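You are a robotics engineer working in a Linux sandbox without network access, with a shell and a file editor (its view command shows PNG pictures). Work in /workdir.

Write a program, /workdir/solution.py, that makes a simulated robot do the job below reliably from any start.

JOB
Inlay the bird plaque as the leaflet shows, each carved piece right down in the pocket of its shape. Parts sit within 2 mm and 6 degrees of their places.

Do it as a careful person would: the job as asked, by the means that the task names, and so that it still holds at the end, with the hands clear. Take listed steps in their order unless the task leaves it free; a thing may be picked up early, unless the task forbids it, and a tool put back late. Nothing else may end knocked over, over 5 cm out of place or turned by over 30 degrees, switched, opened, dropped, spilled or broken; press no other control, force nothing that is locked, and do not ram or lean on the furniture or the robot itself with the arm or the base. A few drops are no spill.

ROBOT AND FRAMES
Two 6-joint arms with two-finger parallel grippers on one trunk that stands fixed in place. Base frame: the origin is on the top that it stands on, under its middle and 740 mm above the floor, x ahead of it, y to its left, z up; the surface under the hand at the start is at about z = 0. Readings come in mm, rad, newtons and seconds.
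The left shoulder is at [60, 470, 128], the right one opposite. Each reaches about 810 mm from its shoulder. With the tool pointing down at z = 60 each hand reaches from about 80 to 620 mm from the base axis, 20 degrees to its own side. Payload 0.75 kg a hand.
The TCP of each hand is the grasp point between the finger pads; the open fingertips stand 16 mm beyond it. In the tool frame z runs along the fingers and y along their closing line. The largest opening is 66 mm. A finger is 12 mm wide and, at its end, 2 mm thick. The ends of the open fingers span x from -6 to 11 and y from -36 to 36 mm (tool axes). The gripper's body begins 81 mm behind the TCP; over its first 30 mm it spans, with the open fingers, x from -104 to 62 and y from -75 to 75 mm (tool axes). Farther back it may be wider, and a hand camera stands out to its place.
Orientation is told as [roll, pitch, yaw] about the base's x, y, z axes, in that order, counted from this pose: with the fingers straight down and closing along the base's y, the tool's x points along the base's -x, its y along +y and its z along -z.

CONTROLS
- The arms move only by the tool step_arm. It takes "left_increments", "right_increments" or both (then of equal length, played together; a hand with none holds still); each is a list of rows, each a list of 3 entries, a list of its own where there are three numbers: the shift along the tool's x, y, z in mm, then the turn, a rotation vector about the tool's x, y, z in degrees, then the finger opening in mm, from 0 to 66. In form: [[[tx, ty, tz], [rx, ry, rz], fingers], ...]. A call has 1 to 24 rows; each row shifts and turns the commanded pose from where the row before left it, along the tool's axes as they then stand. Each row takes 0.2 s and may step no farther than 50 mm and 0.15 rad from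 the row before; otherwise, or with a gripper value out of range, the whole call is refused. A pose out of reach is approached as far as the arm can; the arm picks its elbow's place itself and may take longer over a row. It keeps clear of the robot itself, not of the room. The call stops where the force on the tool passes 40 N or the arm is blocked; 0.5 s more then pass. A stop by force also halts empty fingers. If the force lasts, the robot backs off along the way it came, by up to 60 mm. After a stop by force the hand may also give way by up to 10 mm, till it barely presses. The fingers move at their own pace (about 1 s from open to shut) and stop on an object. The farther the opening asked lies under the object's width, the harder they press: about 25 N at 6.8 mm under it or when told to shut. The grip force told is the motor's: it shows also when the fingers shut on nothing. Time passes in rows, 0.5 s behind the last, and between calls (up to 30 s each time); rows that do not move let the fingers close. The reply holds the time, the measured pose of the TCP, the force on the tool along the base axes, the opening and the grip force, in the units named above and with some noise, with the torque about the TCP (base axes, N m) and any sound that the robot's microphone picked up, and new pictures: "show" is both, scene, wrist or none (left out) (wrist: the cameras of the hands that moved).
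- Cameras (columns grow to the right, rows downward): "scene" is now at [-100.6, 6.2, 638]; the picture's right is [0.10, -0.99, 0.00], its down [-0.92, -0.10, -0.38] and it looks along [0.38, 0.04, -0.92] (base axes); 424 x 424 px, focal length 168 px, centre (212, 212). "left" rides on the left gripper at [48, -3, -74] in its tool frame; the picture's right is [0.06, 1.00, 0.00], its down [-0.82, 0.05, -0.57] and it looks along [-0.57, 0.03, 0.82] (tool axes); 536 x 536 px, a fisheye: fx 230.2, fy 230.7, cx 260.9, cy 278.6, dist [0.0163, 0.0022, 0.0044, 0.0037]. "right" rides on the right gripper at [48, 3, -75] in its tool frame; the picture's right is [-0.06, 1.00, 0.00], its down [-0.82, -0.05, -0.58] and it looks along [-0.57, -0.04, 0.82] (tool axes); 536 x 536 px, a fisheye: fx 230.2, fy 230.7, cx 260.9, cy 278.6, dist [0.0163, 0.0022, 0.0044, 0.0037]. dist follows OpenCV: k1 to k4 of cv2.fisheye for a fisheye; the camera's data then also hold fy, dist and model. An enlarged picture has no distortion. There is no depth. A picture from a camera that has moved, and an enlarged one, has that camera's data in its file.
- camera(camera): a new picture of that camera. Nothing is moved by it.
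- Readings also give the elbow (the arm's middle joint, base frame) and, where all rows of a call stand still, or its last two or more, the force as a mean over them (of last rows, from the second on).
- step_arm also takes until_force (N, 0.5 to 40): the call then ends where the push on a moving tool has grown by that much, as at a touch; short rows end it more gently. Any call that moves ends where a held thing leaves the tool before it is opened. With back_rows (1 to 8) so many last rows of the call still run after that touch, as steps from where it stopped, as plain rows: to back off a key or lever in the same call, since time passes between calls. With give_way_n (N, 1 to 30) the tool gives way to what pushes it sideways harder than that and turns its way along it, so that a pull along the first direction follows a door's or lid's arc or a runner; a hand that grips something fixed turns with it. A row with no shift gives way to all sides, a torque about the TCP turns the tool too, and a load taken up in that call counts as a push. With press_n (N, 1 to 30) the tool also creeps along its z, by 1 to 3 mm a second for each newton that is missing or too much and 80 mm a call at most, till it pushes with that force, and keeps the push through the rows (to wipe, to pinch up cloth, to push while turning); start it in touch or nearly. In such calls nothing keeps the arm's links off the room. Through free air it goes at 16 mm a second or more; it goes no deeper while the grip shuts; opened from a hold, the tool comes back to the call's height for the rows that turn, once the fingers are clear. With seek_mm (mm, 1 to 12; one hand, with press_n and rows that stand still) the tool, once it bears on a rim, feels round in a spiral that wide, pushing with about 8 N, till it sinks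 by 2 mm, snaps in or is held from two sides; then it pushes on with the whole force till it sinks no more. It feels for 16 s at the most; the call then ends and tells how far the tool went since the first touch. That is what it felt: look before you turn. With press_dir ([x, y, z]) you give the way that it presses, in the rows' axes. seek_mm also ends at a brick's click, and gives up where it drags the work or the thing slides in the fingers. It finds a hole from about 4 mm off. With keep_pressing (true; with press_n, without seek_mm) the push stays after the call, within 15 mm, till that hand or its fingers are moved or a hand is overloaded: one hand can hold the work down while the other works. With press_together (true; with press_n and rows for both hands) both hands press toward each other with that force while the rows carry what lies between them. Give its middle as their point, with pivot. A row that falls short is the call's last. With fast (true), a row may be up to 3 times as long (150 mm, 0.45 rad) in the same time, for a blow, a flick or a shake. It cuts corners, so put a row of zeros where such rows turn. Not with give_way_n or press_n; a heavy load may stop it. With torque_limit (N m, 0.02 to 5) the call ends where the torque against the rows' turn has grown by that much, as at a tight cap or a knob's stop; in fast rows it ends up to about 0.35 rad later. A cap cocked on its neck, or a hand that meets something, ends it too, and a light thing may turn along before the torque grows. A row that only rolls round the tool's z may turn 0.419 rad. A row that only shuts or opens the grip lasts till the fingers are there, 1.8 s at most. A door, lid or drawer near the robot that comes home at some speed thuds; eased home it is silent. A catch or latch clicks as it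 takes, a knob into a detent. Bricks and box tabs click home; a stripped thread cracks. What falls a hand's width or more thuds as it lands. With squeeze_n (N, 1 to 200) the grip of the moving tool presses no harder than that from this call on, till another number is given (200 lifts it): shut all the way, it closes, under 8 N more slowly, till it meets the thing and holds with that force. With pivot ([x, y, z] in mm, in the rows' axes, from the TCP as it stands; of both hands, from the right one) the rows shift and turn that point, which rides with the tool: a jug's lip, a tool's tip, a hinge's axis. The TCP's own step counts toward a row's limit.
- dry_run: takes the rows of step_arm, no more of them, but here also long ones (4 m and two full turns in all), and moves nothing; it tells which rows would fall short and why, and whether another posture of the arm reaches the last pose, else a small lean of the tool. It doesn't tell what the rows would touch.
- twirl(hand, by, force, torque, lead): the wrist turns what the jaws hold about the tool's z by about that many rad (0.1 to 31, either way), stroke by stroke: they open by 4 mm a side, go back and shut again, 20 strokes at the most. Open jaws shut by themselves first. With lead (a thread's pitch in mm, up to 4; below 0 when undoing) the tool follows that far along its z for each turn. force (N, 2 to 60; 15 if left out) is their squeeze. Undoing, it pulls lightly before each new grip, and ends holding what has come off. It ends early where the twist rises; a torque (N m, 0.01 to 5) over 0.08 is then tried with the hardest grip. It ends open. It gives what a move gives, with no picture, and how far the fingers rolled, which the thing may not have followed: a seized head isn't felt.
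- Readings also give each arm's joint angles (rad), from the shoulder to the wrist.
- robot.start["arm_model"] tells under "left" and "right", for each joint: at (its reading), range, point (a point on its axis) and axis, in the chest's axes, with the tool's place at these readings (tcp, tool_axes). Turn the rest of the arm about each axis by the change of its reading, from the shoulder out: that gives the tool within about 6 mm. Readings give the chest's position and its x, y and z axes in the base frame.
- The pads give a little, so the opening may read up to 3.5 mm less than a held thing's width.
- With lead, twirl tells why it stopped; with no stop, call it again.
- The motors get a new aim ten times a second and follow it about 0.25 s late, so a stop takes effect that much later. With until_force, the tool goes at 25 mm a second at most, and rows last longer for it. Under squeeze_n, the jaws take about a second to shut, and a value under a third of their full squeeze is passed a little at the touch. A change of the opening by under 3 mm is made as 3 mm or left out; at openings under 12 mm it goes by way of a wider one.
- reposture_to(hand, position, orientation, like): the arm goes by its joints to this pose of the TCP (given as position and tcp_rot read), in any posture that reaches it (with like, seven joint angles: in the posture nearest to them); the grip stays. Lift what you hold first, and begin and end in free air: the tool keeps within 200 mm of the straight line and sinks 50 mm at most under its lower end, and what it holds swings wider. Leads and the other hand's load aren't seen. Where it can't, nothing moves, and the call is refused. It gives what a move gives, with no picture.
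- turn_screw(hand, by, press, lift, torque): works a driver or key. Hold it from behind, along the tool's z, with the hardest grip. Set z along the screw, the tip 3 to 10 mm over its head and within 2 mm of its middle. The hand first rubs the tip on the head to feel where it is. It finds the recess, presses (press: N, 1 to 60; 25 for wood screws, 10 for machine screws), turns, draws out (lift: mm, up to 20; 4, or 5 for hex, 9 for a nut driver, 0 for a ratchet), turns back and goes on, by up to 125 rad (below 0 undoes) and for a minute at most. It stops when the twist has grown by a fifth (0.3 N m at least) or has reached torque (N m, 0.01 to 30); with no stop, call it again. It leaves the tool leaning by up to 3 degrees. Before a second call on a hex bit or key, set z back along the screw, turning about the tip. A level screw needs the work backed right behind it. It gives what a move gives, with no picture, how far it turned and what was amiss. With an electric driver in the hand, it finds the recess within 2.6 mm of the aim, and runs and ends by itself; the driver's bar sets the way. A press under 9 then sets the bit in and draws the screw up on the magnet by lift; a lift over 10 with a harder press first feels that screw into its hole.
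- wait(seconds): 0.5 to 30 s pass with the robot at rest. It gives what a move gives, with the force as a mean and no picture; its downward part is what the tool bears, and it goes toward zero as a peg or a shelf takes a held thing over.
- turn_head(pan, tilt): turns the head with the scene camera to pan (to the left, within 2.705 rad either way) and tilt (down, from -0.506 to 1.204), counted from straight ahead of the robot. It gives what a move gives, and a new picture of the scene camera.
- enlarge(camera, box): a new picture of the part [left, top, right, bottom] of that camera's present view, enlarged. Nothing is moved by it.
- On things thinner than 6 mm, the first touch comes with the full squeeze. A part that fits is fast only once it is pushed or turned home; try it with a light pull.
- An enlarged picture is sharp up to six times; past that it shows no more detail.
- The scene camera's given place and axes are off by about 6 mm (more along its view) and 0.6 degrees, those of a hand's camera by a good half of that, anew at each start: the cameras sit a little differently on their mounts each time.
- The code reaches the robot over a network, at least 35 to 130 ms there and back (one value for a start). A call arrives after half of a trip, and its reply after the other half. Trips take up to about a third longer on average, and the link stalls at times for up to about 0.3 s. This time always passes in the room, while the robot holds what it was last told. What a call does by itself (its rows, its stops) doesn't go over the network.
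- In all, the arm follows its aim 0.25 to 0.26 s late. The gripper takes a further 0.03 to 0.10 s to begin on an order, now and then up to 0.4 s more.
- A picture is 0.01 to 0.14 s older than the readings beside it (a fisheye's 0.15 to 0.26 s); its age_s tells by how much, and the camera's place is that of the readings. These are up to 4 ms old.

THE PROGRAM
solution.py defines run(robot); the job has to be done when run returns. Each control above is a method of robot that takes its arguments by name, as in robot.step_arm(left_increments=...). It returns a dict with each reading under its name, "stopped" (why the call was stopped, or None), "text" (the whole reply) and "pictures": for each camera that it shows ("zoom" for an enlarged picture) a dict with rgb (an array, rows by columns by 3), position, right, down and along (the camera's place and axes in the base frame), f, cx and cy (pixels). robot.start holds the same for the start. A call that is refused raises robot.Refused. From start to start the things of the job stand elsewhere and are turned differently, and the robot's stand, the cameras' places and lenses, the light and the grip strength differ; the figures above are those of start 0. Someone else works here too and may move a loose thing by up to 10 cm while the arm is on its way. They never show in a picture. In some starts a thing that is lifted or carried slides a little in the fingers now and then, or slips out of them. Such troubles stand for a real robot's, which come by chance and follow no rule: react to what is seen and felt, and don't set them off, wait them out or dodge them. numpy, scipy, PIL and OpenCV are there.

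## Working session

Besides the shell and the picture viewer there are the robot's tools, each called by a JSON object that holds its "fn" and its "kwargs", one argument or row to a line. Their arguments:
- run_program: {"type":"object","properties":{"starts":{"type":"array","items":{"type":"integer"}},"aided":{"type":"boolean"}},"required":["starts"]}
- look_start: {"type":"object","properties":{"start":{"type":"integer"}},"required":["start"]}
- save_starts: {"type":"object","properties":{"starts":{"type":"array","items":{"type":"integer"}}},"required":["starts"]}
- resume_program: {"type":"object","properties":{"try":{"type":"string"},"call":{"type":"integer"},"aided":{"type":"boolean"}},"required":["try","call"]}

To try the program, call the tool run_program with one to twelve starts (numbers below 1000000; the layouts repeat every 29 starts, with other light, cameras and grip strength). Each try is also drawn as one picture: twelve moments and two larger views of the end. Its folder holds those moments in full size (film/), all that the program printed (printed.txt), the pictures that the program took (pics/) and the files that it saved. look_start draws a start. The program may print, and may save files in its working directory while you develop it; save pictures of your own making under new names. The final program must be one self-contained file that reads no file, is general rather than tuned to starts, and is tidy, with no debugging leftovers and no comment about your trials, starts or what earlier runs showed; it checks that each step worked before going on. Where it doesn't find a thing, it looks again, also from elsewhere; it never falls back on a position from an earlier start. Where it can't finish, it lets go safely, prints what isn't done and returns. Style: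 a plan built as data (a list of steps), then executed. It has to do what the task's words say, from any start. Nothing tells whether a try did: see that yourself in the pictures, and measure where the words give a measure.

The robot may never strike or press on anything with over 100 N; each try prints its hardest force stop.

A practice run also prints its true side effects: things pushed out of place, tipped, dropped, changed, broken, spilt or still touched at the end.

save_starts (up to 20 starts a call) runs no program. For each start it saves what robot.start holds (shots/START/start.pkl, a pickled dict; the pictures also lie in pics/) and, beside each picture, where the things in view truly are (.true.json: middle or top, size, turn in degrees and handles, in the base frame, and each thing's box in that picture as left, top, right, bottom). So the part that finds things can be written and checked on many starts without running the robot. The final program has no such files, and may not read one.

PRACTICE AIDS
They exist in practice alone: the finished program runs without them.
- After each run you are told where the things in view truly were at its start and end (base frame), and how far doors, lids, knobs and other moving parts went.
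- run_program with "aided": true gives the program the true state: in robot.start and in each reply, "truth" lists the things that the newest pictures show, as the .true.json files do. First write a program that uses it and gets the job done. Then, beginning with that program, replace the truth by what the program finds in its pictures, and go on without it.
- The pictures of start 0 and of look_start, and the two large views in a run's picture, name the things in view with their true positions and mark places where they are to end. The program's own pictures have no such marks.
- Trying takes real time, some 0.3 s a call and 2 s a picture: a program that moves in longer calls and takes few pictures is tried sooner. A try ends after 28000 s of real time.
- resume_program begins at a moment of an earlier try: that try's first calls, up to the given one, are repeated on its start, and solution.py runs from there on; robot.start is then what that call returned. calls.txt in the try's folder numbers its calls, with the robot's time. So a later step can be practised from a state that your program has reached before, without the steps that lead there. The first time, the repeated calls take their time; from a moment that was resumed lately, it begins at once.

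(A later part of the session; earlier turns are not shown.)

```bash
cd /workdir && cat src/e_table.py src/f_planning.py
```

```text
# ----------------------------------------------------------------------------- what lies on the table

SURVEY_TILES = ((280, 290), (310, 20), (290, -260))
UPRIGHT = (5, 5, 5, 0.01, 0.01, 0.2)
LEANING = (5, 5, 5, 0.06, 0.06, 0.2)


@dataclass(eq=False)
class Loose:
    """A piece that lies about: its pose in the base frame, and how sure the sighting was."""
    kind: str
    frame: np.ndarray
    merit: float = 1.0


def yaws_of(kind, step):
    return [0.0] if kind == "berry" else np.arange(0, 360, step) * DEG


def slid(frame, eye, model, z):
    """The pose moved along the line of sight until the model's foot is at this height."""
    top = sight_at(carry(frame, [(0, 0, model.height)]), eye, z + model.height)[0]
    return flat_pose(*top[:2], z, yaw_of(frame))


def footprint(frame, model):
    return carry(frame, at_height(model.outline, 0))[:, :2]


class Table:
    """The plaque, the trays and the loose pieces as they were last seen."""

    def __init__(self, robot):
        self.robot = robot
        self.lens = View(robot.start["pictures"]["scene"])
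        self.plaque = Plaque()
        self.frame = None
        self.trays, self.loose, self.mistaken = [], [], []

    def look(self, point, half):
        box = self.lens.box(carry(inv(self.lens.pose), point), half)
        return View(self.robot.enlarge(camera="scene", box=box)["pictures"]["zoom"])

    def survey(self):
        """Looks the table over with the scene camera."""
        views = [self.look((*tile, 20), 245) for tile in SURVEY_TILES]
        self.trays = [self.find_tray(views[index], SURVEY_TILES[index]) for index in (0, 2)]
        self.frame, self.loose = None, []
        self.find_plaque(views[1], SURVEY_TILES[1], UPRIGHT)
        if self.frame is not None and self.plaque.inlaid:
            self.check_inlaid()
        self.admit([piece for view, tile in zip(views, SURVEY_TILES)
                    for piece in self.find_pieces(view, tile, UPRIGHT)])

    def missing(self):
        """How many pieces of each kind the empty pockets need beyond those known to lie about."""
        needed = Counter(kind_of(pocket) for pocket in POCKETS if pocket not in self.plaque.filled)
        return needed - Counter(piece.kind for piece in self.loose)

    def admit(self, sightings):
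        """Takes the surest sightings that do not overlap, as many as there are pieces missing."""
        for piece in sorted(sightings, key=lambda piece: -piece.merit):
            middle = piece.frame[None, :2, 3]
            taken = [footprint(frame, model) for frame, model in self.pieces()]
            taken += [footprint(other.frame, PIECES[other.kind]) for other in self.mistaken
                      if other.kind == piece.kind and piece.merit < 0.25]
            if self.missing()[piece.kind] and all(depth_inside(outline, middle)[0] < -3 for outline in taken):
                self.loose.append(piece)
        print("survey", None if self.frame is None else (self.frame[:2, 3].round(), round(yaw_of(self.frame) / DEG)), [t[:2, 3].round() for t in self.trays], [(p.kind, p.frame[:3, 3].round().tolist(), round(float(p.merit), 2)) for p in self.loose], self.missing()) #dbg

    def find_plaque(self, view, tile, trust, hidden=None):
        centre = np.array([*tile, PLAQUE_HEIGHT])
        overhead = Overhead(view, centre, 300, 3, hidden)
        matches = overhead.match(self.plaque, centre, 180, np.arange(0, 360, 3) * DEG)
        fit = best_fit(view, self.plaque, distinct(matches, 4), (6, 3, 1.5), trust, hidden)
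        note("survey", view, self.plaque, fit, hidden) #dbg
        if fit.support > 0.55:
            self.frame = slid(view.pose @ fit.pose, view.pose[:3, 3], self.plaque, 0)

    def check_inlaid(self):
        """Marks as doubtful the pockets whose pieces no longer show where they were left."""
        view = self.look(carry(self.frame, Plaque.middle), 150)
        fit = best_fit(view, self.plaque, [self.frame], (6, 3, 1.5, 1), UPRIGHT)
        note("inlaid", view, self.plaque, fit) #dbg
        for pocket, frame in self.plaque.inlaid.items():
            shown = judge(view, PIECES[kind_of(pocket)], fit.pose @ frame, self.plaque.cover(pocket, fit.pose))
            print("  inlaid", pocket, round(shown.support, 2), shown.count) #dbg
            if shown.support < 0.6:
                self.plaque.doubtful.add(pocket)

    @staticmethod
    def find_tray(view, tile):
        centre = np.array([*tile, Tray.height])
        return Overhead(view, centre, 300, 3).match(Tray(), centre, 150, np.arange(-30, 31, 2) * DEG)[0][1]

    def find_pieces(self, view, tile, trust, hidden=None):
        overhead = Overhead(view, (*tile, 23), 240, 1.25, hidden)
        for kind in self.missing():
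            model = PIECES[kind]
            for likeness, spot in overhead.spots(TINTS[kind], min(model.radius, 25), 12):
                matches = overhead.match(model, spot, 0.4 * model.radius + 3, yaws_of(kind, 10))
                if matches[0][0] > 0.4:
                    fit = best_fit(view, model, distinct(matches, 2), (3, 1.5), trust, hidden)
                    if fit.support > 0.7:
                        frame = self.grounded(view.pose @ fit.pose, view.pose[:3, 3], model)
                        print('   cand', kind, frame[:3, 3].round(), '%.2f %.2f %.2f' % (fit.support, matches[0][0], likeness)) #dbg
                        yield Loose(kind, frame, fit.support ** 2 * matches[0][0] * likeness ** 0.5)

    def grounded(self, frame, eye, model):
        """A piece's pose, slid along the line of sight onto whatever it stands on."""
        grounds = [(tray, Tray, TRAY_FLOOR) for tray in self.trays]
        if self.frame is not None:
            grounds.insert(0, (self.frame, Plaque, PLAQUE_HEIGHT))
        for ground, shape, z in grounds:
            resting = slid(frame, eye, model, z)
            if depth_inside(footprint(ground, shape), resting[None, :2, 3])[0] > 0:
                return resting
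        return slid(frame, eye, model, 0)

    def on_plaque(self, frame):
        return depth_inside(footprint(self.frame, Plaque), frame[None, :2, 3])[0] > 0

    def pieces(self, but=None, doubtful=True):
        """The pose and the model of every piece, loose or in a pocket."""
        sunk = {} if self.frame is None else self.plaque.filled if doubtful else self.plaque.inlaid
        return ([(self.frame @ frame, PIECES[kind_of(pocket)]) for pocket, frame in sunk.items()]
                + [(piece.frame, PIECES[piece.kind]) for piece in self.loose if piece is not but])

    def room(self, points, but=None):
        """How far each point (base frame) is from whatever reaches up to its height."""
        room = np.full(len(points), 200.0)
        for frame, model in [(self.frame, self.plaque)] + self.pieces(but, doubtful=False):
            low = points[:, 2] < frame[2, 3] + model.height - 0.3
            if low.any():
                room[low] = np.minimum(room[low], -depth_inside(footprint(frame, model), points[low]))
        for tray in self.trays:
            to_rim = np.abs(depth_inside(footprint(tray, Tray), points) - 2.5) - 3
            room = np.where(points[:, 2] < Tray.height + 1, np.minimum(room, to_rim), room)
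        return room

# ----------------------------------------------------------------------------- choosing hands and grips

TIP_HEIGHT = 7.0
TRAVEL_HEIGHT = 100.0
PICK_GAP, RELEASE_GAP = 16.0, 9.0
HAND_CORNERS = np.array(list(itertools.product((-104, 62), (-75, 75), (-81, -111))) + [(68, 0, -62)], float)


@dataclass(eq=False)
class Grip:
    """A way to hold a piece: the tool's pose in the piece's frame, and the width between the pads."""
    tool: np.ndarray
    width: float
    cost: float
    failures: int = 0


def pinches(outline):
    """Where two pads meet an outline squarely, as (firmness, heading, middle, width)."""
    rim = along_sides(outline, 0.25, 0)[0]
    found = []
    for heading in np.arange(0, 180, 2) * DEG:
        axes = pose(turn=(0, 0, heading))[:2, :2]
        along, across = (rim @ axes).T
        for offset in range(-10, 11, 2):
            under = np.abs(along - offset) < 5.5
            if not under.any():
                continue
            high, low = across[under].max(), across[under].min()
            first, second = along[under & (across > high - 0.35)], along[under & (across < low + 0.35)]
            overlap = min(first.max(), second.max()) - max(first.min(), second.min())
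            if overlap > 1.5 and high - low < WIDEST - 14:
                found.append((overlap - 0.3 * abs(offset), heading, axes @ (offset, (high + low) / 2), high - low))
    kept = []
    for pinch in sorted(found, key=lambda pinch: -pinch[0]):
        if all(abs(np.sin(pinch[1] - other[1])) > 0.3 for other in kept):
            kept.append(pinch)
    return kept


@functools.cache
def grips_of(kind):
    """Each pinch, both ways round, with the hand upright or leaning about its closing line."""
    grips = []
    pad = pose((0, 0, 4) - Fingers.TIP)
    for firmness, heading, middle, width in pinches(PIECES[kind].outline)[:1 if kind == "berry" else 3]:
        for turn, lean in itertools.product((0, np.pi), np.arange(-30, 31, 10) * DEG):
            z = TIP_HEIGHT + 5 * abs(np.sin(lean)) + 4 * np.cos(lean)
            tool = flat_pose(*middle, z, heading + turn) @ TOOL_DOWN @ pose(turn=(0, lean, 0)) @ pad
            grips.append(Grip(tool, width, (lean / (20 * DEG)) ** 2 - 0.15 * firmness))
    return grips


def turns_of(kind):
    """The turns that leave a piece as it was."""
    return [flat_pose(0, 0, 0, step * 15 * DEG) for step in range(24 if kind == "berry" else 1)]


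def strain(side, tool, spare=1.0):
    """How awkward it is for an arm to come down to this pose; infinite where it must not.

    spare is the share of the usual margin that is kept for later corrections.
    """
    corners = carry(tool, HAND_CORNERS)
    leaflet = (500 + 0.35 * corners[:, 2] - corners[:, 0]).min()
    post = np.hypot(np.maximum(corners[:, 0], 0), corners[:, 1]).min()
    if (leaflet < 8 * spare or post < 40 + 15 * spare or np.abs(corners[:, 1]).max() > 535 - 15 * spare
            or corners[:, 2].min() < carry(tool, Fingers.TIP)[2] + 28 + 7 * spare):
        return np.inf
    cost = np.exp(-leaflet / 15)
    for stop, share in ((tool, spare), (raised(tool, max(25, TRAVEL_HEIGHT - tool[2, 3])), 0.3 * spare)):
        span = norm(stop[:3, 3] - WRIST * stop[:3, 2] - shoulder_of(side))
        _, upper, _, roll, pitch, twist = joints_of(side, stop)
        if (span > 598 - 12 * share or upper < 0.05 * share - 0.1 or abs(roll) > 1.2
                or not 0.3 < pitch < 2.17 - 0.1 * share or abs(twist) > 3.0 - 0.2 * share):
            return np.inf
        cost += np.exp((span - 586) / 20) + 0.04 * twist ** 2
    return cost


def crowding(table, tool, width, gap, but=None):
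    """A cost for fingers that would come near other things."""
    spots = [(x, side * (width / 2 + out), 15) for x in (-3.5, 3.4, 10.3) for side in (1, -1)
             for out in (2, gap / 2 + 1, gap / 2 + 6)]
    return 0.25 * max(0.0, 5 - table.room(carry(tool, spots), but).min()) ** 2


def best_stop(table, side, kind, frame, grip, gap, but=None, spare=1.0):
    """The least cost of holding a piece at this pose with this grip, and the piece's pose for it."""
    options = [(np.inf, frame)]
    for turn in turns_of(kind):
        tool = frame @ turn @ grip.tool
        cost = strain(side, tool, spare)
        if cost < np.inf:
            options.append((cost + crowding(table, tool, grip.width, gap, but), frame @ turn))
    return min(options, key=lambda option: option[0])


def choose_grip(table, piece, goal, detour):
    """The hand and grip that take a loose piece and, unless the detour is cheaper, bring it to the goal.

    Gives the cost, the side, the grip and the piece's pose to take it at.
    """
    options = [(np.inf, None, None, None)]
    for side, grip in itertools.product(SIDES, grips_of(piece.kind)):
        cost, frame = best_stop(table, side, piece.kind, piece.frame, grip, PICK_GAP, piece)
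        if cost < np.inf:
            onward = best_stop(table, side, piece.kind, goal, grip, RELEASE_GAP, piece)[0]
            options.append((grip.cost + 2 * grip.failures + cost + min(onward, detour), side, grip, frame))
    return min(options, key=lambda option: option[0])


def choose_relay(table, side, held, goal):
    """Free places on the table where this hand can stand the held piece for a better grip, the best first."""
    kind, grip = held.kind, held.grip
    spots = np.array(list(itertools.product(range(80, 221, 20), range(-160, 161, 20), [1.0])))
    room = table.room(spots) - PIECES[kind].radius
    stretch = np.max([norm(spots[:, :2] - shoulder_of(other)[:2], axis=1) for other in SIDES], 0)
    spots = spots[np.argsort(np.exp(-room / 12) * 12 + np.exp((stretch - 560) / 20) + np.exp((110 - spots[:, 0]) / 20))]
    onward = [(other, next_grip, next_grip.cost + best_stop(table, other, kind, goal, next_grip, RELEASE_GAP)[0])
              for other, next_grip in itertools.product(SIDES, grips_of(kind))]
    onward = sorted((option for option in onward if option[2] < np.inf), key=lambda option: option[2])[:8]
    options = []
    for count, spot in enumerate(spots):
        for yaw in yaws_of(kind, 15):
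            cost, frame = best_stop(table, side, kind, flat_pose(*spot[:2], 0, yaw), grip, RELEASE_GAP)
            if cost < np.inf:
                later = [rest + best_stop(table, other, kind, frame, next_grip, PICK_GAP)[0]
                         for other, next_grip, rest in onward]
                options.append((cost + min(later + [30]), frame))
        if any(cost < 3 + count for cost, _ in options):
            break
    return [frame for _, frame in sorted(options, key=lambda option: option[0])]
```

```bash
cd /workdir && cat src/g_skills.py
```

```text
# ----------------------------------------------------------------------------- what a hand does
# A hand's readings are off by an amount that changes only slowly with its posture. So a thing is
# taken to be where the hand's camera sees it from the pose that is read, and the hand is steered
# by its readings to that place.

SCALES = (0.88, 0.94, 1.0, 1.06, 1.12)
HOVER = 42.0
# Where to aim beside the pocket's apparent place, try by try, along and across the fingers' pads.
FEELERS = ((0, 0), (0, 0), (0.8, 0), (-0.8, 0), (0, 0.7), (0, -0.7), (1.5, 0), (-1.5, 0))


class Trouble(Exception):
    """A step did not work out."""


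def require(condition, problem):
    if not condition:
        raise Trouble(problem)


@dataclass
class Held:
    """A piece between the fingers: its pose in the tool's frame, and where and how it was taken."""
    kind: str
    frame: np.ndarray
    origin: np.ndarray
    planned: Grip

    @property
    def grip(self):
        return Grip(inv(self.frame), self.planned.width, 0.0)


def holds(hand):
    return hand.held is not None and hand.width > hand.held.planned.width - 5


def keep_turn(kind, frame, like):
    """A round piece's pose turned about its axis to agree with another one."""
    return frame @ pose(turn=(0, 0, yaw_of(inv(frame) @ like))) if kind == "berry" else frame


def search_piece(hand, kind, guess):
    """The pose of a piece that stands within some centimetres of the guess, at any yaw, or None."""
    model = PIECES[kind]
    top = carry(guess, (0, 0, model.height))
    view = hand.look(top, model.radius + 38)
    overhead = Overhead(view, top, model.radius + 50, 0.8, hand.covers)
    matches = overhead.match(model, top, 34, yaws_of(kind, 7.5), SCALES)
    fit = best_fit(view, model, distinct(matches, 3), (3, 1.5, 0.8, 0.5), (5, 0.06), hand.covers)
    if fit.support < CONVINCING:
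        turned = fit_edges(view, model, fit.pose @ flat_pose(0, 0, 0, np.pi), (3, 1.5), (5, 0.06), hand.covers)
        fit = max((improve(view, model, start, (7, 3, 1.5, 0.8, 0.5), (5, 0.06), hand.covers)
                   for start in (fit, turned)), key=lambda fit: fit.support)
    note("search " + kind, view, model, fit, hand.covers, hand) #dbg
    return keep_turn(kind, view.pose @ fit.pose, guess) if fit.support > 0.68 else None


def refit_piece(hand, kind, guess, hidden, tilt=0.06):
    """Looks closely at a piece that is within some millimetres and degrees of the guess.

    Gives its pose and the share of its edges that the picture bears out.
    """
    model = PIECES[kind]
    view = hand.look(carry(guess, model.middle), model.radius + 9)
    trust = (3, 3, 3, tilt, tilt, 0.15)
    fit = fit_edges(view, model, inv(view.pose) @ guess, (2.5, 1.2, 0.7, 0.5), trust, hidden)
    fit = improve(view, model, fit, (4, 2.5, 1.2, 0.7, 0.5), trust, hidden)
    note("refit " + kind, view, model, fit, hidden, hand) #dbg
    return keep_turn(kind, view.pose @ fit.pose, guess), fit.support


def check_held(hand):
    """Measures anew how the piece sits between the fingers."""
    held = hand.held
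    require(holds(hand), f"the {held.kind} is not between the fingers")
    frame, support = refit_piece(hand, held.kind, hand.tool @ held.frame, hand.covers, 0.15)
    require(support > 0.5, f"the {held.kind} does not show between the fingers")
    print("  held", held.kind, round(support, 2), "moved", show(inv(held.frame) @ inv(hand.tool) @ frame), "width", hand.width, round(held.planned.width, 1)) #dbg
    held.frame = inv(hand.tool) @ frame


def sight_plaque(hand, plaque, guess, rough=False):
    """Where the plaque appears to this hand. A rough guess may be off by centimetres."""
    view, trust = hand.look(), (10, 0.08)

    def hidden(points):
        covered = hand.covers(points)
        if hand.held:
            into = inv(hand.held.frame) @ hand.camera
            covered |= PIECES[hand.held.kind].hides(carry(into, points), into[:3, 3], 1.5)
        return covered

    fit = fit_edges(view, plaque, inv(view.pose) @ guess, (3, 1.5, 1), trust, hidden)
    if rough or fit.support < 0.7:
        top = carry(guess, plaque.middle)
        yaws = yaw_of(guess) + np.arange(-12, 13, 1.5) * DEG
        matches = Overhead(view, top, 200, 2, hidden).match(plaque, top, 45, yaws, SCALES)
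        starts = [view.pose @ fit.pose] + [frame for _, frame in matches[:7]]
        fit = best_fit(view, plaque, starts, (6, 3, 1.5, 1), trust, hidden, CONVINCING)
        fit = improve(view, plaque, fit, (5, 3, 1.5, 1), trust, hidden)
    note("plaque", view, plaque, fit, hidden, hand) #dbg
    require(fit.support > 0.6 and fit.count > 50, "the plaque is not where it was")
    return view.pose @ fit.pose


def pick(hand, table, piece, grip, frame):
    """Takes a loose piece with this grip; frame is the piece's pose that the grip refers to.

    Where the piece proves to be turned otherwise than thought, it notes that and takes nothing.
    """
    kind = piece.kind
    require(hand.travel(raised(frame @ grip.tool, HOVER), TRAVEL_HEIGHT, WIDEST), "the hand was stopped on its way")
    seen = search_piece(hand, kind, frame)
    if seen is None:
        table.mistaken.append(piece)
        grip.failures += 1
        raise Trouble(f"the {kind} is not where it was")
    turn = wrap(yaw_of(seen) - yaw_of(frame))
    print("  seen", kind, show(inv(frame) @ seen)) #dbg
    if abs(turn) > 15 * DEG:
        piece.frame = frame @ pose(turn=(0, 0, turn))
        return
    stopped = f"the hand was stopped at the {kind}"
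    require(hand.settle(seen @ raised(grip.tool, 19), 2.0, opening=grip.width + PICK_GAP), stopped)
    seen, support = refit_piece(hand, kind, seen, hand.covers)
    require(support > 0.6, f"the {kind} is not where it was")
    print("  over grip", show(inv(seen @ raised(grip.tool, 19)) @ hand.tool)) #dbg
    require(hand.settle(seen @ raised(grip.tool, 12), 2.0, 3) and hand.settle(seen @ grip.tool, 1.2), stopped)
    print("  at grip", show(inv(seen @ grip.tool) @ hand.tool)) #dbg
    hand.play([hand.aim] * 2, 0)
    table.loose = [other for other in table.loose if other is not piece]
    between_pads = inv(hand.tool) @ seen
    between_pads[1, 3] = inv(grip.tool)[1, 3]
    hand.held = Held(kind, between_pads, seen, grip)
    require(hand.shift(24), f"the {kind} could not be lifted")


def let_go(hand):
    """Opens the fingers a little, draws them up clear of the piece and opens them wide."""
    hand.play([hand.aim] * 2, hand.width + RELEASE_GAP)
    hand.held = None
    clear = raised(hand.tool, 20)
    hand.nudge(raised(hand.tool, 8))
    hand.settle(clear, 3.0, 3)
    hand.play([hand.aim], WIDEST)


def set_down(hand, table, frame, doubt):
    """Stands the held piece at this pose, whose height is known to within the doubt.

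    The arm is soft enough to be aimed that much too low.
    """
    kind = hand.held.kind
    goal = frame @ inv(hand.held.frame)
    require(hand.travel(raised(goal, 35), TRAVEL_HEIGHT) and hand.settle(raised(goal, doubt + 6), 2.0, 4),
            f"the hand was stopped with the {kind}")
    for height in np.arange(doubt + 3, -doubt - 1, -3):
        require(hand.nudge(raised(goal, max(height, hand.tool[2, 3] - goal[2, 3] - 3))),
                f"the hand was stopped with the {kind}")
    print("  set down", show(inv(goal) @ hand.tool)) #dbg
    let_go(hand)
    table.loose.append(Loose(kind, flat_pose(*frame[:3, 3], yaw_of(frame))))


def insert(hand, table, frame):
    """Lowers the held piece into the pocket at this pose. Gives where the plaque then appears."""
    held = hand.held
    place = inv(table.frame) @ frame
    stopped = f"the hand was stopped with the {held.kind}"
    goal = frame @ inv(held.frame)
    require(hand.travel(raised(goal, max(HOVER, TRAVEL_HEIGHT - 10 - goal[2, 3])), TRAVEL_HEIGHT), stopped)
    check_held(hand)
    seen = sight_plaque(hand, table.plaque, table.frame, rough=True)
    print("  plaque seen", show(inv(table.frame @ place) @ seen @ place)) #dbg
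    require(hand.settle(seen @ place @ raised(inv(held.frame), 26), 2.0, 2), stopped)
    seen = sight_plaque(hand, table.plaque, seen)
    for feeler in FEELERS:
        require(hand.settle(seen @ place @ raised(inv(held.frame), 12), 1.5, 3), stopped)
        check_held(hand)
        aside = pose((held.frame[:3, :3].T @ (*feeler, 0)) * (1, 1, 0))
        seen, height = lower(hand, table.plaque, seen, place @ aside)
        if height < POCKET_DEPTH - 2.5:
            return seen
        require(height < POCKET_DEPTH + 4, f"something is in the {held.kind}'s way")
    held.planned.failures += 1
    raise Trouble(f"the {held.kind} does not go into its pocket")


def lower(hand, plaque, seen, place):
    """One try at the pocket, in short steps, each made only when the piece is in line.

    Gives where the plaque appears, and how high the piece has remained over the pocket's floor.
    """
    model = PIECES[hand.held.kind]
    foot = at_height(model.outline, 0)
    lowest, idle = np.inf, 0
    for step in range(24):
        require(holds(hand), f"the {model.kind} is not between the fingers")
        if step % 3 == 0:
            seen = sight_plaque(hand, plaque, seen)
        off = inv(seen @ place) @ hand.tool @ hand.held.frame
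        height = off[2, 3]
        astray = norm((carry(off, foot) - foot)[:, :2], axis=1).max()
        print("  lower", step, show(off), "astray %.2f" % astray, idle) #dbg
        if height < lowest - 0.4:
            lowest, idle = height, 0
        if height < 0.7 or idle > 3:
            break
        if height < POCKET_DEPTH - 3:
            aim = flat_pose(*off[:2, 3], max(height - 2, -0.7), yaw_of(off))
        elif astray < 0.6 + 0.03 * step or height < POCKET_DEPTH - 1.5:
            aim = pose((0, 0, height - 2))
        else:
            aim = pose((0, 0, max(POCKET_DEPTH + 1, height - 3)))
        idle += height - aim[2, 3] > 1.3
        require(hand.nudge(seen @ place @ aim @ inv(hand.held.frame)), f"the hand was stopped with the {model.kind}")
    return seen, height


def check_seated(hand, plaque, pocket, seen):
    """Looks at the piece in a doubtful pocket, and lifts the doubt if it is right down.

    Gives where the piece appears, or None if it does not show.
    """
    model, place = PIECES[kind_of(pocket)], plaque.place_of(pocket)
    seen = sight_plaque(hand, plaque, seen)
    camera = hand.tool @ hand.camera
    cover = plaque.cover(pocket, inv(camera) @ seen)
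    found, support = refit_piece(hand, model.kind, seen @ place, lambda points: cover(points) | hand.covers(points))
    frame = inv(seen) @ found
    off = inv(place) @ frame
    print("RESULT", pocket, show(off), round(support, 2), "t", hand.reply["clock"]) #dbg
    if support < 0.68:
        return None
    resting = slid(frame, carry(inv(seen), camera[:3, 3]), model, place[2, 3])
    if abs(off[2, 3]) < 2.3 and tilt_of(off) < 4 * DEG and apart(resting, place, model.radius) < 2.2:
        plaque.filled[pocket] = resting
        plaque.doubtful.discard(pocket)
    return found
```

```bash
cd /workdir && cat src/h_job.py dev/dbg.py dev/build.sh dev/sum.py dev/show.py dev/lib.py
```

```text
# ----------------------------------------------------------------------------- the job

# Where each hand looks from, in turn, for what the scene camera has missed.
LOOKOUTS = {"left": ((250, 300), (250, 60), (170, 200)), "right": ((250, -280), (250, -40), (170, -180))}


class Job:
    """The two hands, what is known of the table, and the steps of the plan.

    Each step makes one try and tells whether it is done; it raises Trouble where
    things are not as they were seen.
    """

    def __init__(self, robot):
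        self.hands = {side: Hand(robot, side) for side in SIDES}
        self.table = Table(robot)
        self.plaque = self.table.plaque
        self.relays = Counter()

    def prepare(self):
        """Learns how the cameras sit on the hands, and where things are."""
        self.clear_hands()
        calibrated = [any(hand.shift(height) and hand.calibrate() for height in (0, -60, -60))
                      for hand in self.hands.values()]
        self.look_over()
        return all(calibrated) and self.table.frame is not None

    def look_over(self):
        self.clear_hands()
        self.table.survey()
        return self.table.frame is not None

    def inlay(self, pocket):
        """Brings a piece into this pocket, or as near to that as one grip can."""
        if pocket in self.plaque.inlaid:
            return True
        kind = kind_of(pocket)
        if self.table.frame is None or not self.candidates(kind) and pocket not in self.plaque.filled:
            self.look_from_elsewhere(kind)
        require(self.table.frame is not None, "the plaque is not to be seen")
        require(pocket != "wing" or "body" in self.plaque.inlaid, "the body is not inlaid")
        goal = self.table.frame @ self.plaque.place_of(pocket)
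        piece = self.inspect(pocket, goal) if pocket in self.plaque.filled else self.select(pocket, goal)
        if pocket not in self.plaque.inlaid:
            hand = self.fetch(piece, pocket, goal)
            self.plaque.empty(pocket)
            check_held(hand)
            self.deliver(hand, pocket, goal)
        return pocket in self.plaque.inlaid

    def clear_hands(self, but=None):
        """Puts down what a hand still holds, and parks the hands."""
        for hand in self.hands.values():
            if hand is not but and not hand.parked:
                if holds(hand):
                    self.put_back(hand)
                hand.held = None
                hand.park()

    def put_back(self, hand):
        """Stands the held piece where it came from, or on the table if that was on the plaque."""
        held = hand.held
        try:
            aside = self.table.on_plaque(held.origin) and choose_relay(self.table, hand.side, held, held.origin)
            set_down(hand, self.table, *((aside[0], 9) if aside else (held.origin, 3)))
        except Trouble:
            let_go(hand)

    def candidates(self, kind):
        return [piece for piece in self.table.loose if piece.kind == kind]

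    def look_from_elsewhere(self, kind):
        """Searches with the hands' cameras for the plaque, or for a piece of this kind."""
        table = self.table
        for side, places in LOOKOUTS.items():
            hand = self.hands[side]
            self.clear_hands(but=hand)
            for x, y in places:
                require(hand.travel(flat_pose(x, y, 190, 0) @ TOOL_DOWN, 190, WIDEST), "the hand was stopped")
                view, tile = hand.look(), (x + 20, y)
                if table.frame is None:
                    table.find_plaque(view, tile, LEANING, hand.covers)
                table.admit(list(table.find_pieces(view, tile, LEANING, hand.covers)))
                if table.frame is not None and self.candidates(kind):
                    return

    def detour(self, pocket):
        """What it costs to stand a piece down on its way; this rises each time that it is done."""
        return 8 * 3 ** self.relays[pocket]

    def select(self, pocket, goal):
        """The loose piece to take next: one in the pocket's way, or else the handiest of its kind."""
        kind = kind_of(pocket)
        for piece in self.table.loose:
            gap = -depth_inside(footprint(goal, PIECES[kind]), footprint(piece.frame, PIECES[piece.kind])).max()
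            if gap < 4 and piece.merit > 0.25 and self.table.on_plaque(piece.frame):
                return piece
        pieces = self.candidates(kind)
        require(pieces, f"no {kind} is to be seen")
        surest = max(piece.merit for piece in pieces)
        return min((piece for piece in pieces if piece.merit > min(0.3, 0.6 * surest)),
                   key=lambda piece: choose_grip(self.table, piece, goal, self.detour(pocket))[0]
                   - 5 * self.table.on_plaque(piece.frame))

    def choose(self, piece, pocket, goal):
        """A hand for this piece, with the other out of its way, the grip and the pose to take it at."""
        cost, side, grip, frame = choose_grip(self.table, piece, goal, self.detour(pocket))
        require(cost < np.inf, f"the {piece.kind} is out of reach")
        print(" grip", side, round(cost, 1), round((np.pi - tilt_of(grip.tool)) / DEG), "width", round(grip.width), "at", frame[:3, 3].round()) #dbg
        self.clear_hands(but=self.hands[side])
        return self.hands[side], grip, frame

    def inspect(self, pocket, goal):
        """Takes a fresh look at a doubtful pocket. Gives the piece that is there."""
        kind = kind_of(pocket)
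        hand, grip, frame = self.choose(Loose(kind, goal), pocket, goal)
        require(hand.travel(raised(frame @ grip.tool, HOVER), TRAVEL_HEIGHT, WIDEST), "the hand was stopped")
        seen = sight_plaque(hand, self.plaque, self.table.frame, rough=True)
        frame = seen @ inv(self.table.frame) @ frame
        require(hand.settle(frame @ raised(grip.tool, 28), 3.0, 3), "the hand was stopped")
        found = check_seated(hand, self.plaque, pocket, seen)
        if found is None:
            found = search_piece(hand, kind, frame)
        if found is None:
            self.plaque.empty(pocket)
            raise Trouble(f"the {kind} is not in its pocket")
        found = self.table.frame @ inv(seen) @ found
        return Loose(kind, flat_pose(*found[:3, 3], yaw_of(found)))

    def fetch(self, piece, pocket, goal):
        """Takes the piece. Gives the hand that has it."""
        for _ in range(3):
            hand, grip, frame = self.choose(piece, pocket, goal)
            pick(hand, self.table, piece, grip, frame)
            if hand.held:
                return hand
        raise Trouble(f"it is not clear how the {piece.kind} lies")

    def deliver(self, hand, pocket, goal):
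        """Puts the held piece into the pocket, or where it can be taken with a better grip."""
        held = hand.held
        cost, frame = best_stop(self.table, hand.side, held.kind, goal, held.grip, RELEASE_GAP, spare=0.4)
        if held.kind == kind_of(pocket) and cost < self.detour(pocket) + 4:
            seen = insert(hand, self.table, frame)
            let_go(hand)
            self.plaque.filled[pocket] = self.plaque.place_of(pocket)
            self.plaque.doubtful.add(pocket)
            check_seated(hand, self.plaque, pocket, seen)
        else:
            self.relays[pocket] += 1
            aside = choose_relay(self.table, hand.side, held, goal)
            require(aside, f"there is no place to stand the {held.kind}")
            print(" relay", aside[0][:3, 3].round()) #dbg
            set_down(hand, self.table, aside[0], 9)


# Each step: what to do, to which pocket, and how often to try. The pockets are taken in the leaflet's
# order; then the plaque is looked over, and whatever is not in order is done again.
PLAN = ([(Job.prepare, (), 2)]
        + [(Job.inlay, (pocket,), 10) for pocket in POCKETS]
        + [(Job.look_over, (), 2)]
        + [(Job.inlay, (pocket,), 4) for pocket in POCKETS])


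def run(robot):
    job = Job(robot)
    for action, arguments, tries in PLAN:
        print("=====", *arguments) #dbg
        for _ in range(tries):
            try:
                if action(job, *arguments):
                    break
            except (Trouble, robot.Refused) as trouble:
                print(f"Looking again: {trouble}.")
                job.look_over()
    job.clear_hands()
    missing = [pocket for pocket in POCKETS if pocket not in job.plaque.inlaid]
    print("Not done: " + ", ".join(missing) if missing else "Done: every piece is inlaid.")
import os, pickle, time
NOTES = []
def show(T):
    return "[%.2f %.2f %.2f | %.1f %.1f %.1f]" % (*T[:3, 3], *turn_of(T) / DEG)
def note(what, view, model, fit, hidden=None, hand=None):
    P = model.edges(inv(fit.pose)[:3, 3]).moved(fit.pose).points
    if hidden: P = P[~hidden(P)]
    NOTES.append(dict(what=what, tag=view.tag, px=view.project(P).astype(np.float32), support=fit.support, count=fit.count, pose=fit.pose, cam=view.pose,
                      filled=dict(getattr(model, "filled", {})),
                      hand=hand and dict(side=hand.side, camera=hand.camera, width=hand.width, held=hand.held and (hand.held.kind, hand.held.frame))))
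    print("  fit", what, view.tag, "%.2f" % fit.support, fit.count)
class Recorder:
    def __init__(self, robot):
        self._r = robot; self.start = robot.start; self.Refused = robot.Refused; self.calls = []
        for k, p in self.start["pictures"].items(): p["tag"] = "000_" + k
    def __getattr__(self, name):
        def call(**kw):
            o = getattr(self._r, name)(**kw)
            for k, p in o.get("pictures", {}).items(): p["tag"] = "%03d_%s" % (len(self.calls) + 1, k)
            self.calls.append((name, kw, {k: ({n: {a: b for a, b in p.items() if a != "rgb"} for n, p in v.items()} if k == "pictures" else v) for k, v in o.items()}))
            return o
        return call
_view_init = View.__init__
def _init(self, picture):
    _view_init(self, picture); self.tag = picture.get("tag")
View.__init__ = _init
_run = run
def run(robot):
    import builtins, traceback
    log = open("log.txt", "w"); real = builtins.print; rec = Recorder(robot)
    def say(*a, **k):
        real("#%d" % len(rec.calls), *a, file=log, flush=True)
        if str(a[0]).startswith(("STOP", "Looking", "Not done", "Done")): real("#%d" % len(rec.calls), *a)
    globals()["print"] = say
    try:
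        _run(rec)
    except Exception:
        traceback.print_exc(file=log); raise
    finally:
        pickle.dump((rec.calls, NOTES), open("log.pkl", "wb")); log.close()
#!/bin/bash
cd /workdir; cat src/[a-y]_*.py "$@" dev/dbg.py > solution.py; python3 -m py_compile solution.py
"""per insertion: tries (steps), result"""
import sys,re
for run in sys.argv[1:]:
    print('##',run); line=''
    for l in open(f'/workdir/runs/{run}/log.txt'):
        n,_,t=l.strip().partition(' '); t=t.strip()
        if t.startswith('====='): 
            if line: print(line)
            line=n+' '+t[6:]+':'
        elif t.startswith('grip'): w=t.split(); line+=f' <{w[1][0]}{w[3]} w{w[5]}>'
        elif t.startswith('lower'):
            w=t.split()
            if w[1]=='0': line+=' T'
            line=re.sub(r' T[^ ]*$',' T%s@%.1f'%(w[1],float(w[4])),line)
        elif t.startswith('RESULT'): line+=' R'+t[t.index('['):t.index(' t ')]
        elif t.startswith('Looking'): line+=' !'+n+' '+t[19:29]
        elif t.startswith('relay'): line+=' relay'
    print(line)
"""show.py cols size RUN n n ... RUN n ... : pictures with the recorded fits drawn (np = plain)"""
import sys,pickle,glob,cv2,numpy as np,functools
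sys.path.insert(0,'/workdir/dev')
from mont import mont
@functools.cache
def load(run):
    C,N=pickle.load(open(f'/workdir/runs/{run}/log.pkl','rb'))
    P=[p for n,k,o in C for p in o.get('pictures',{}).values()]
    fs=sorted((f for f in glob.glob(f'/workdir/runs/{run}/pics/*.png') if '/000_' not in f),key=lambda f:int(f.split('/')[-1].split('_')[0]))
    return C,N,{int(p['tag'].split('_')[0]):(p,f) for p,f in zip(P,fs)}
def pic(run,n):
    p,f=load(run)[2][n]; return dict(p,rgb=cv2.imread(f)[...,::-1].copy())
def picture(run,n,up=2,plain=False):
    im=pic(run,n)['rgb'][...,::-1]; g=min(2.2,150/max(30,np.percentile(im,70)))
    im=cv2.resize(np.clip(im*g,0,255).astype(np.uint8),None,fx=up,fy=up,interpolation=cv2.INTER_CUBIC); lab=f'{run[4:]} {n}'
    for k,N in enumerate([N for N in load(run)[1] if N['tag'] and int(N['tag'].split('_')[0])==n]):
        lab+=' %s %.2f'%(N['what'],N['support'])
        if not plain:
          for u,v in (N['px']+.5)*up-.5:
            if abs(u)<5000 and abs(v)<5000: cv2.circle(im,(int(u*16),int(v*16)),18,[(255,255,0),(255,0,255),(0,255,0)][k%3],-1,cv2.LINE_AA,4)
    return im,lab
if __name__=='__main__':
    cols,size=int(sys.argv[1]),int(sys.argv[2]); ims=[];labs=[]
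    for a in sys.argv[3:]:
        if 'start' in a: run=a; continue
        im,l=picture(run,int(a.rstrip('p')),plain=a.endswith('p')); ims.append(im); labs.append(l)
    mont(ims,cols,size,labels=labs)
import glob,pickle,sys,time
for f in sorted(glob.glob('/workdir/src/[a-y]_*.py')): exec(compile(open(f).read(),f,'exec'))
sys.path.insert(0,'/workdir/dev')
from mont import mont
np.set_printoptions(precision=2,suppress=True,linewidth=220)
def draw(view,model,T,im=None,col=(255,255,0),hidden=None,gain=1.3,up=1):
    if im is None: im=cv2.resize(np.clip(view.rgb[...,::-1]*gain,0,255).astype(np.uint8),None,fx=up,fy=up,interpolation=cv2.INTER_CUBIC)
    P=model.edges(inv(T)[:3,3]).moved(T).points
    if hidden: P=P[~hidden(P)]
    for u,v in (view.project(P)+.5)*up-.5:
        if abs(u)<5000 and abs(v)<5000: cv2.circle(im,(int(u*16),int(v*16)),10,col,-1,cv2.LINE_AA,4)
    return im
def note(*a,**k): pass
```

```bash
cd /workdir && ls runs && grep -n "" runs/015_start38/log.txt | sed -n '/^[0-9]*:#47[0-9]/,$p' | head -150 | cut -c1-260
```

```text
002_start1
004_start0
005_start0
006_start0
007_start23
008_start0
009_start1
010_start13
010_start19
010_start2
010_start22
010_start5
010_start8
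011_start10
011_start13
011_start16
011_start19
011_start2
011_start22
011_start5
011_start8
012_start2
012_start5
013_start19
013_start2
013_start5
014_start19
014_start2
014_start5
014_start9
015_start30
015_start32
015_start33
015_start38
340:#470   lower 7 [-0.59 0.58 2.69 | 0.3 0.2 0.2] astray 0.87 2
341:#471   lower 8 [-0.27 0.02 2.00 | 0.1 0.1 -0.1] astray 0.30 3
342:#473   fit plaque 473_right 0.81 326
343:#473   lower 9 [-0.04 -0.03 0.41 | -0.0 -0.1 -0.1] astray 0.08 1
344:#478   fit plaque 478_right 0.90 422
345:#479   fit refit short leaf 479_zoom 0.88 86
346:#479 RESULT right short leaf [0.04 -0.34 -0.16 | -0.8 0.4 0.0] 0.88 t 519.2
347:#479 ===== lower short leaf
348:#479  grip right 7.1 0 width 25 at [ 296. -348.    6.]
349:#482   fit search short leaf 482_zoom 0.95 121
350:#482   seen short leaf [6.66 0.05 -1.38 | -2.2 1.3 0.6]
351:#485   fit refit short leaf 485_zoom 0.93 125
352:#485   over grip [2.74 -0.80 1.50 | -0.4 -0.1 0.4]
353:#488   at grip [-0.19 0.81 -0.74 | -0.4 0.2 0.1]
354:#491   fit refit short leaf 491_zoom 0.93 101
355:#491   held short leaf 0.93 moved [0.96 0.26 -0.03 | 0.1 -0.0 0.2] width 23.4 24.7
356:#491  relay [160.   0.   0.]
357:#492 STOP right stopped in row 19 (right hand): the held thing left the tool; the commanded pose is now the measured one [-3. -0. -3.]
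358:#492 Looking again: the hand was stopped with the short leaf.
359:#497   fit survey 496_zoom 0.95 470
360:#498   fit inlaid 498_zoom 0.94 674
361:#498   inlaid body 0.98 94
362:#498   inlaid wing 0.52 19
363:#498   inlaid tail 0.97 41
364:#498   inlaid branch 0.53 31
365:#498   inlaid left long leaf 0.95 41
366:#498   inlaid upper long leaf 1.0 44
367:#498   inlaid lower long leaf 0.99 41
368:#498   inlaid upper short leaf 0.96 34
369:#498   inlaid right short leaf 0.98 37
370:#498    cand short leaf [431. 100.  24.] 0.81 0.75 0.42
371:#498    cand berry [198. 268.   0.] 0.93 0.81 0.89
372:#498    cand berry [261. 207.   6.] 0.98 0.79 0.88
373:#498    cand short leaf [364. -33.  24.] 0.71 0.71 0.58
374:#498    cand short leaf [431. 100.  24.] 0.79 0.75 0.44
375:#498    cand berry [261. 207.   6.] 0.98 0.78 0.89
376:#498    cand short leaf [365. -33.  24.] 0.71 0.57 0.55
377:#498 survey (array([362.,  36.]), -91) [array([355., 296.]), array([ 359., -272.])] [('berry', [261.0, 207.0, 6.0], 0.72), ('berry', [198.0, 268.0, 0.0], 0.66)] Counter({'short leaf': 1})
378:#500 survey (array([362.,  36.]), -91) [array([355., 296.]), array([ 359., -272.])] [('berry', [261.0, 207.0, 6.0], 0.72), ('berry', [198.0, 268.0, 0.0], 0.66)] Counter({'short leaf': 1})
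379:#502    cand short leaf [404. 110.  24.] 0.73 0.71 0.60
380:#502    cand short leaf [358. -22.  24.] 0.83 0.51 0.48
381:#502 survey (array([362.,  36.]), -91) [array([355., 296.]), array([ 359., -272.])] [('berry', [261.0, 207.0, 6.0], 0.72), ('berry', [198.0, 268.0, 0.0], 0.66)] Counter({'short leaf': 1})
382:#504    cand short leaf [408. 124.  24.] 0.77 0.40 0.58
383:#504 survey (array([362.,  36.]), -91) [array([355., 296.]), array([ 359., -272.])] [('berry', [261.0, 207.0, 6.0], 0.72), ('berry', [198.0, 268.0, 0.0], 0.66), ('short leaf', [408.0, 124.0, 24.0], 0.18)] Counter()
384:#504  grip left 6.0 20 width 24 at [408. 124.  24.]
385:#507   fit search short leaf 507_zoom 1.00 86
386:#507   seen short leaf [9.92 -24.81 -8.30 | -2.6 -2.4 8.0]
387:#513   fit refit short leaf 513_zoom 0.99 85
388:#513   over grip [-2.20 2.84 -0.90 | 0.2 2.5 -0.9]
389:#517   at grip [0.50 0.42 -0.71 | -0.3 -0.1 -0.2]
390:#520   fit refit short leaf 520_zoom 0.85 62
391:#520   held short leaf 0.85 moved [0.11 0.29 0.60 | 1.6 2.8 0.2] width 22.4 24.2
392:#522   fit refit short leaf 522_zoom 0.88 64
393:#522   held short leaf 0.88 moved [0.15 -0.48 -0.22 | -1.6 -0.4 0.1] width 22.4 24.2
394:#523   fit plaque 523_left 0.93 264
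395:#523   plaque seen [9.88 8.62 -1.19 | 2.9 1.6 5.8]
396:#526   fit plaque 526_left 0.78 181
397:#529   fit refit short leaf 529_zoom 0.85 61
398:#529   held short leaf 0.85 moved [0.16 -0.61 0.45 | -2.2 -0.8 -0.0] width 22.4 24.2
399:#530   fit plaque 530_left 0.94 218
400:#530   lower 0 [0.05 0.60 11.74 | -2.1 -0.6 0.1] astray 0.64 0
401:#531   lower 1 [1.11 -1.27 6.57 | -0.4 -0.1 0.8] astray 1.89 1
402:#532   lower 2 [0.19 -0.61 6.17 | 0.1 0.1 -0.0] astray 0.64 0
403:#534   fit plaque 534_left 0.93 212
404:#534   lower 3 [0.42 0.04 5.17 | 0.1 0.1 -0.1] astray 0.44 1
405:#535   lower 4 [0.15 -0.13 4.87 | 0.1 0.1 -0.1] astray 0.22 1
406:#536   lower 5 [0.18 -0.57 2.13 | -0.0 -0.2 0.0] astray 0.60 2
407:#538   fit plaque 538_left 0.93 211
408:#538   lower 6 [0.37 -0.25 1.31 | -0.0 -0.3 0.0] astray 0.45 1
409:#539   lower 7 [0.30 -0.32 1.36 | -0.0 0.0 -0.0] astray 0.45 1
410:#540   lower 8 [0.23 -0.27 1.16 | -0.0 0.0 -0.0] astray 0.36 2
411:#542   fit plaque 542_left 0.93 212
412:#542   lower 9 [0.15 -0.23 1.30 | -0.0 -0.0 0.0] astray 0.28 3
413:#543   lower 10 [0.00 -0.29 1.19 | -0.1 -0.0 -0.0] astray 0.30 4
414:#549   fit plaque 549_left 0.93 382
415:#550   fit refit short leaf 550_zoom 0.98 84
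416:#550 RESULT lower short leaf [-0.02 0.34 0.23 | -0.1 -0.5 -0.1] 0.98 t 608.4
417:#550 ===== upper berry
418:#550  grip left 0.8 20 width 18 at [261. 207.   6.]
419:#552   fit search berry 552_zoom 0.84 37
420:#552   seen berry [-7.01 -5.26 2.26 | -3.3 -1.8 0.0]
421:#555   fit refit berry 555_zoom 0.77 43
422:#555   over grip [0.35 -4.85 1.29 | -0.4 -0.1 0.2]
423:#561   at grip [2.30 -0.14 0.46 | 0.1 0.3 0.1]
424:#564   fit refit berry 564_zoom 0.86 36
425:#564   held berry 0.86 moved [1.16 0.34 0.33 | 0.3 -1.1 0.0] width 16.6 18.0
426:#566   fit refit berry 566_zoom 0.88 37
427:#566   held berry 0.88 moved [-0.01 -0.06 -2.43 | -0.2 0.0 0.0] width 16.6 18.0
428:#567   fit plaque 567_left 0.93 277
429:#567   plaque seen [-7.94 -6.77 4.84 | -2.9 -4.1 6.0]
430:#570   fit plaque 570_left 0.89 296
431:#574   fit refit berry 574_zoom 0.86 36
432:#574   held berry 0.86 moved [-0.07 0.03 0.07 | 0.0 -0.1 0.0] width 16.6 18.0
433:#575   fit plaque 575_left 0.85 224
434:#575   lower 0 [-0.61 -1.64 11.01 | -0.3 0.1 0.0] astray 1.75 0
435:#576   lower 1 [-0.51 0.13 8.27 | -0.0 0.2 0.1] astray 0.55 1
436:#577   lower 2 [-1.24 0.04 5.21 | -0.0 0.2 0.1] astray 1.27 1
437:#579   fit plaque 579_left 0.81 170
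438:#579   lower 3 [-0.24 0.13 5.08 | -0.0 0.3 -0.2] astray 0.30 0
439:#580   lower 4 [-0.88 0.24 1.32 | 0.1 0.2 -0.0] astray 0.92 1
440:#581   lower 5 [-0.48 0.24 0.64 | -0.1 -0.3 0.0] astray 0.53 1
441:#587   fit plaque 587_left 0.92 298
442:#588   fit refit berry 588_zoom 0.89 41
443:#588 RESULT upper berry [-0.02 -0.25 0.48 | 0.0 -0.1 -0.0] 0.89 t 648.8
444:#588 ===== lower berry
445:#588  grip left -0.1 0 width 18 at [198. 268.   0.]
446:#590   fit search berry 590_zoom 0.90 38
447:#590   seen berry [-10.13 -3.12 2.44 | -3.9 0.5 0.0]
448:#594   fit refit berry 594_zoom 0.80 43
449:#594   over grip [2.61 -3.42 0.79 | 0.2 0.2 -0.1]
450:#597   at grip [0.44 0.93 0.13 | -0.2 0.1 0.1]
451:#600   fit refit berry 600_zoom 0.82 41
452:#600   held berry 0.82 moved [1.31 0.33 -0.13 | 0.2 -0.4 0.0] width 16.6 18.0
453:#602   fit refit berry 602_zoom 0.84 37
454:#602   held berry 0.84 moved [-0.09 0.04 0.19 | 0.3 0.1 0.0] width 16.6 18.0
455:#603   fit plaque 603_left 0.92 334
456:#603   plaque seen [-5.70 -10.05 1.98 | -3.1 -2.6 6.4]
457:#606   fit plaque 606_left 0.72 229
458:#610   fit refit berry 610_zoom 0.88 44
459:#610   held berry 0.88 moved [0.06 0.00 -0.19 | -0.1 0.2 -0.0] width 16.6 18.0
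460:#611   fit plaque 611_left 0.93 271
461:#611   lower 0 [0.14 -1.38 8.28 | 0.0 0.1 0.2] astray 1.43 0
462:#612   lower 1 [-0.06 0.11 4.97 | -0.1 -0.0 0.2] astray 0.15 1
463:#613   lower 2 [0.40 0.84 1.79 | 0.0 0.1 0.1] astray 0.95 1
464:#615   fit plaque 615_left 0.94 269
465:#615   lower 3 [0.20 0.16 0.43 | -0.1 0.2 0.1] astray 0.26 1
466:#621   fit plaque 621_left 0.95 444
467:#622   fit refit berry 622_zoom 0.90 38
468:#622 RESULT lower berry [-0.03 0.07 1.01 | 0.1 -0.1 0.0] 0.9 t 687.6
469:#622 =====
470:#627   fit survey 626_zoom 0.97 420
471:#628   fit inlaid 628_zoom 0.96 605
472:#628   inlaid body 0.99 95
473:#628   inlaid tail 0.95 40
474:#628   inlaid left long leaf 0.95 41
475:#628   inlaid upper long leaf 0.95 41
476:#628   inlaid lower long leaf 0.97 40
477:#628   inlaid upper short leaf 0.41 14
478:#628   inlaid right short leaf 0.95 36
479:#628   inlaid lower short leaf 0.99 40
480:#628   inlaid upper berry 0.84 15
481:#628   inlaid lower berry 0.94 15
482:#628 survey (array([360.,  38.]), -90) [array([355., 296.]), array([ 359., -272.])] [] Counter()
483:#628 ===== body
484:#628 ===== wing
485:#628  grip left -0.2 10 width 51 at [364.  38.  32.]
486:#630   fit plaque 630_left 0.99 408
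487:#633   fit plaque 633_left 0.98 440
488:#634   fit refit wing 634_zoom 0.95 114
489:#634 RESULT wing [0.10 -0.39 -0.32 | 0.1 -0.0 -0.5] 0.95 t 705.3
```

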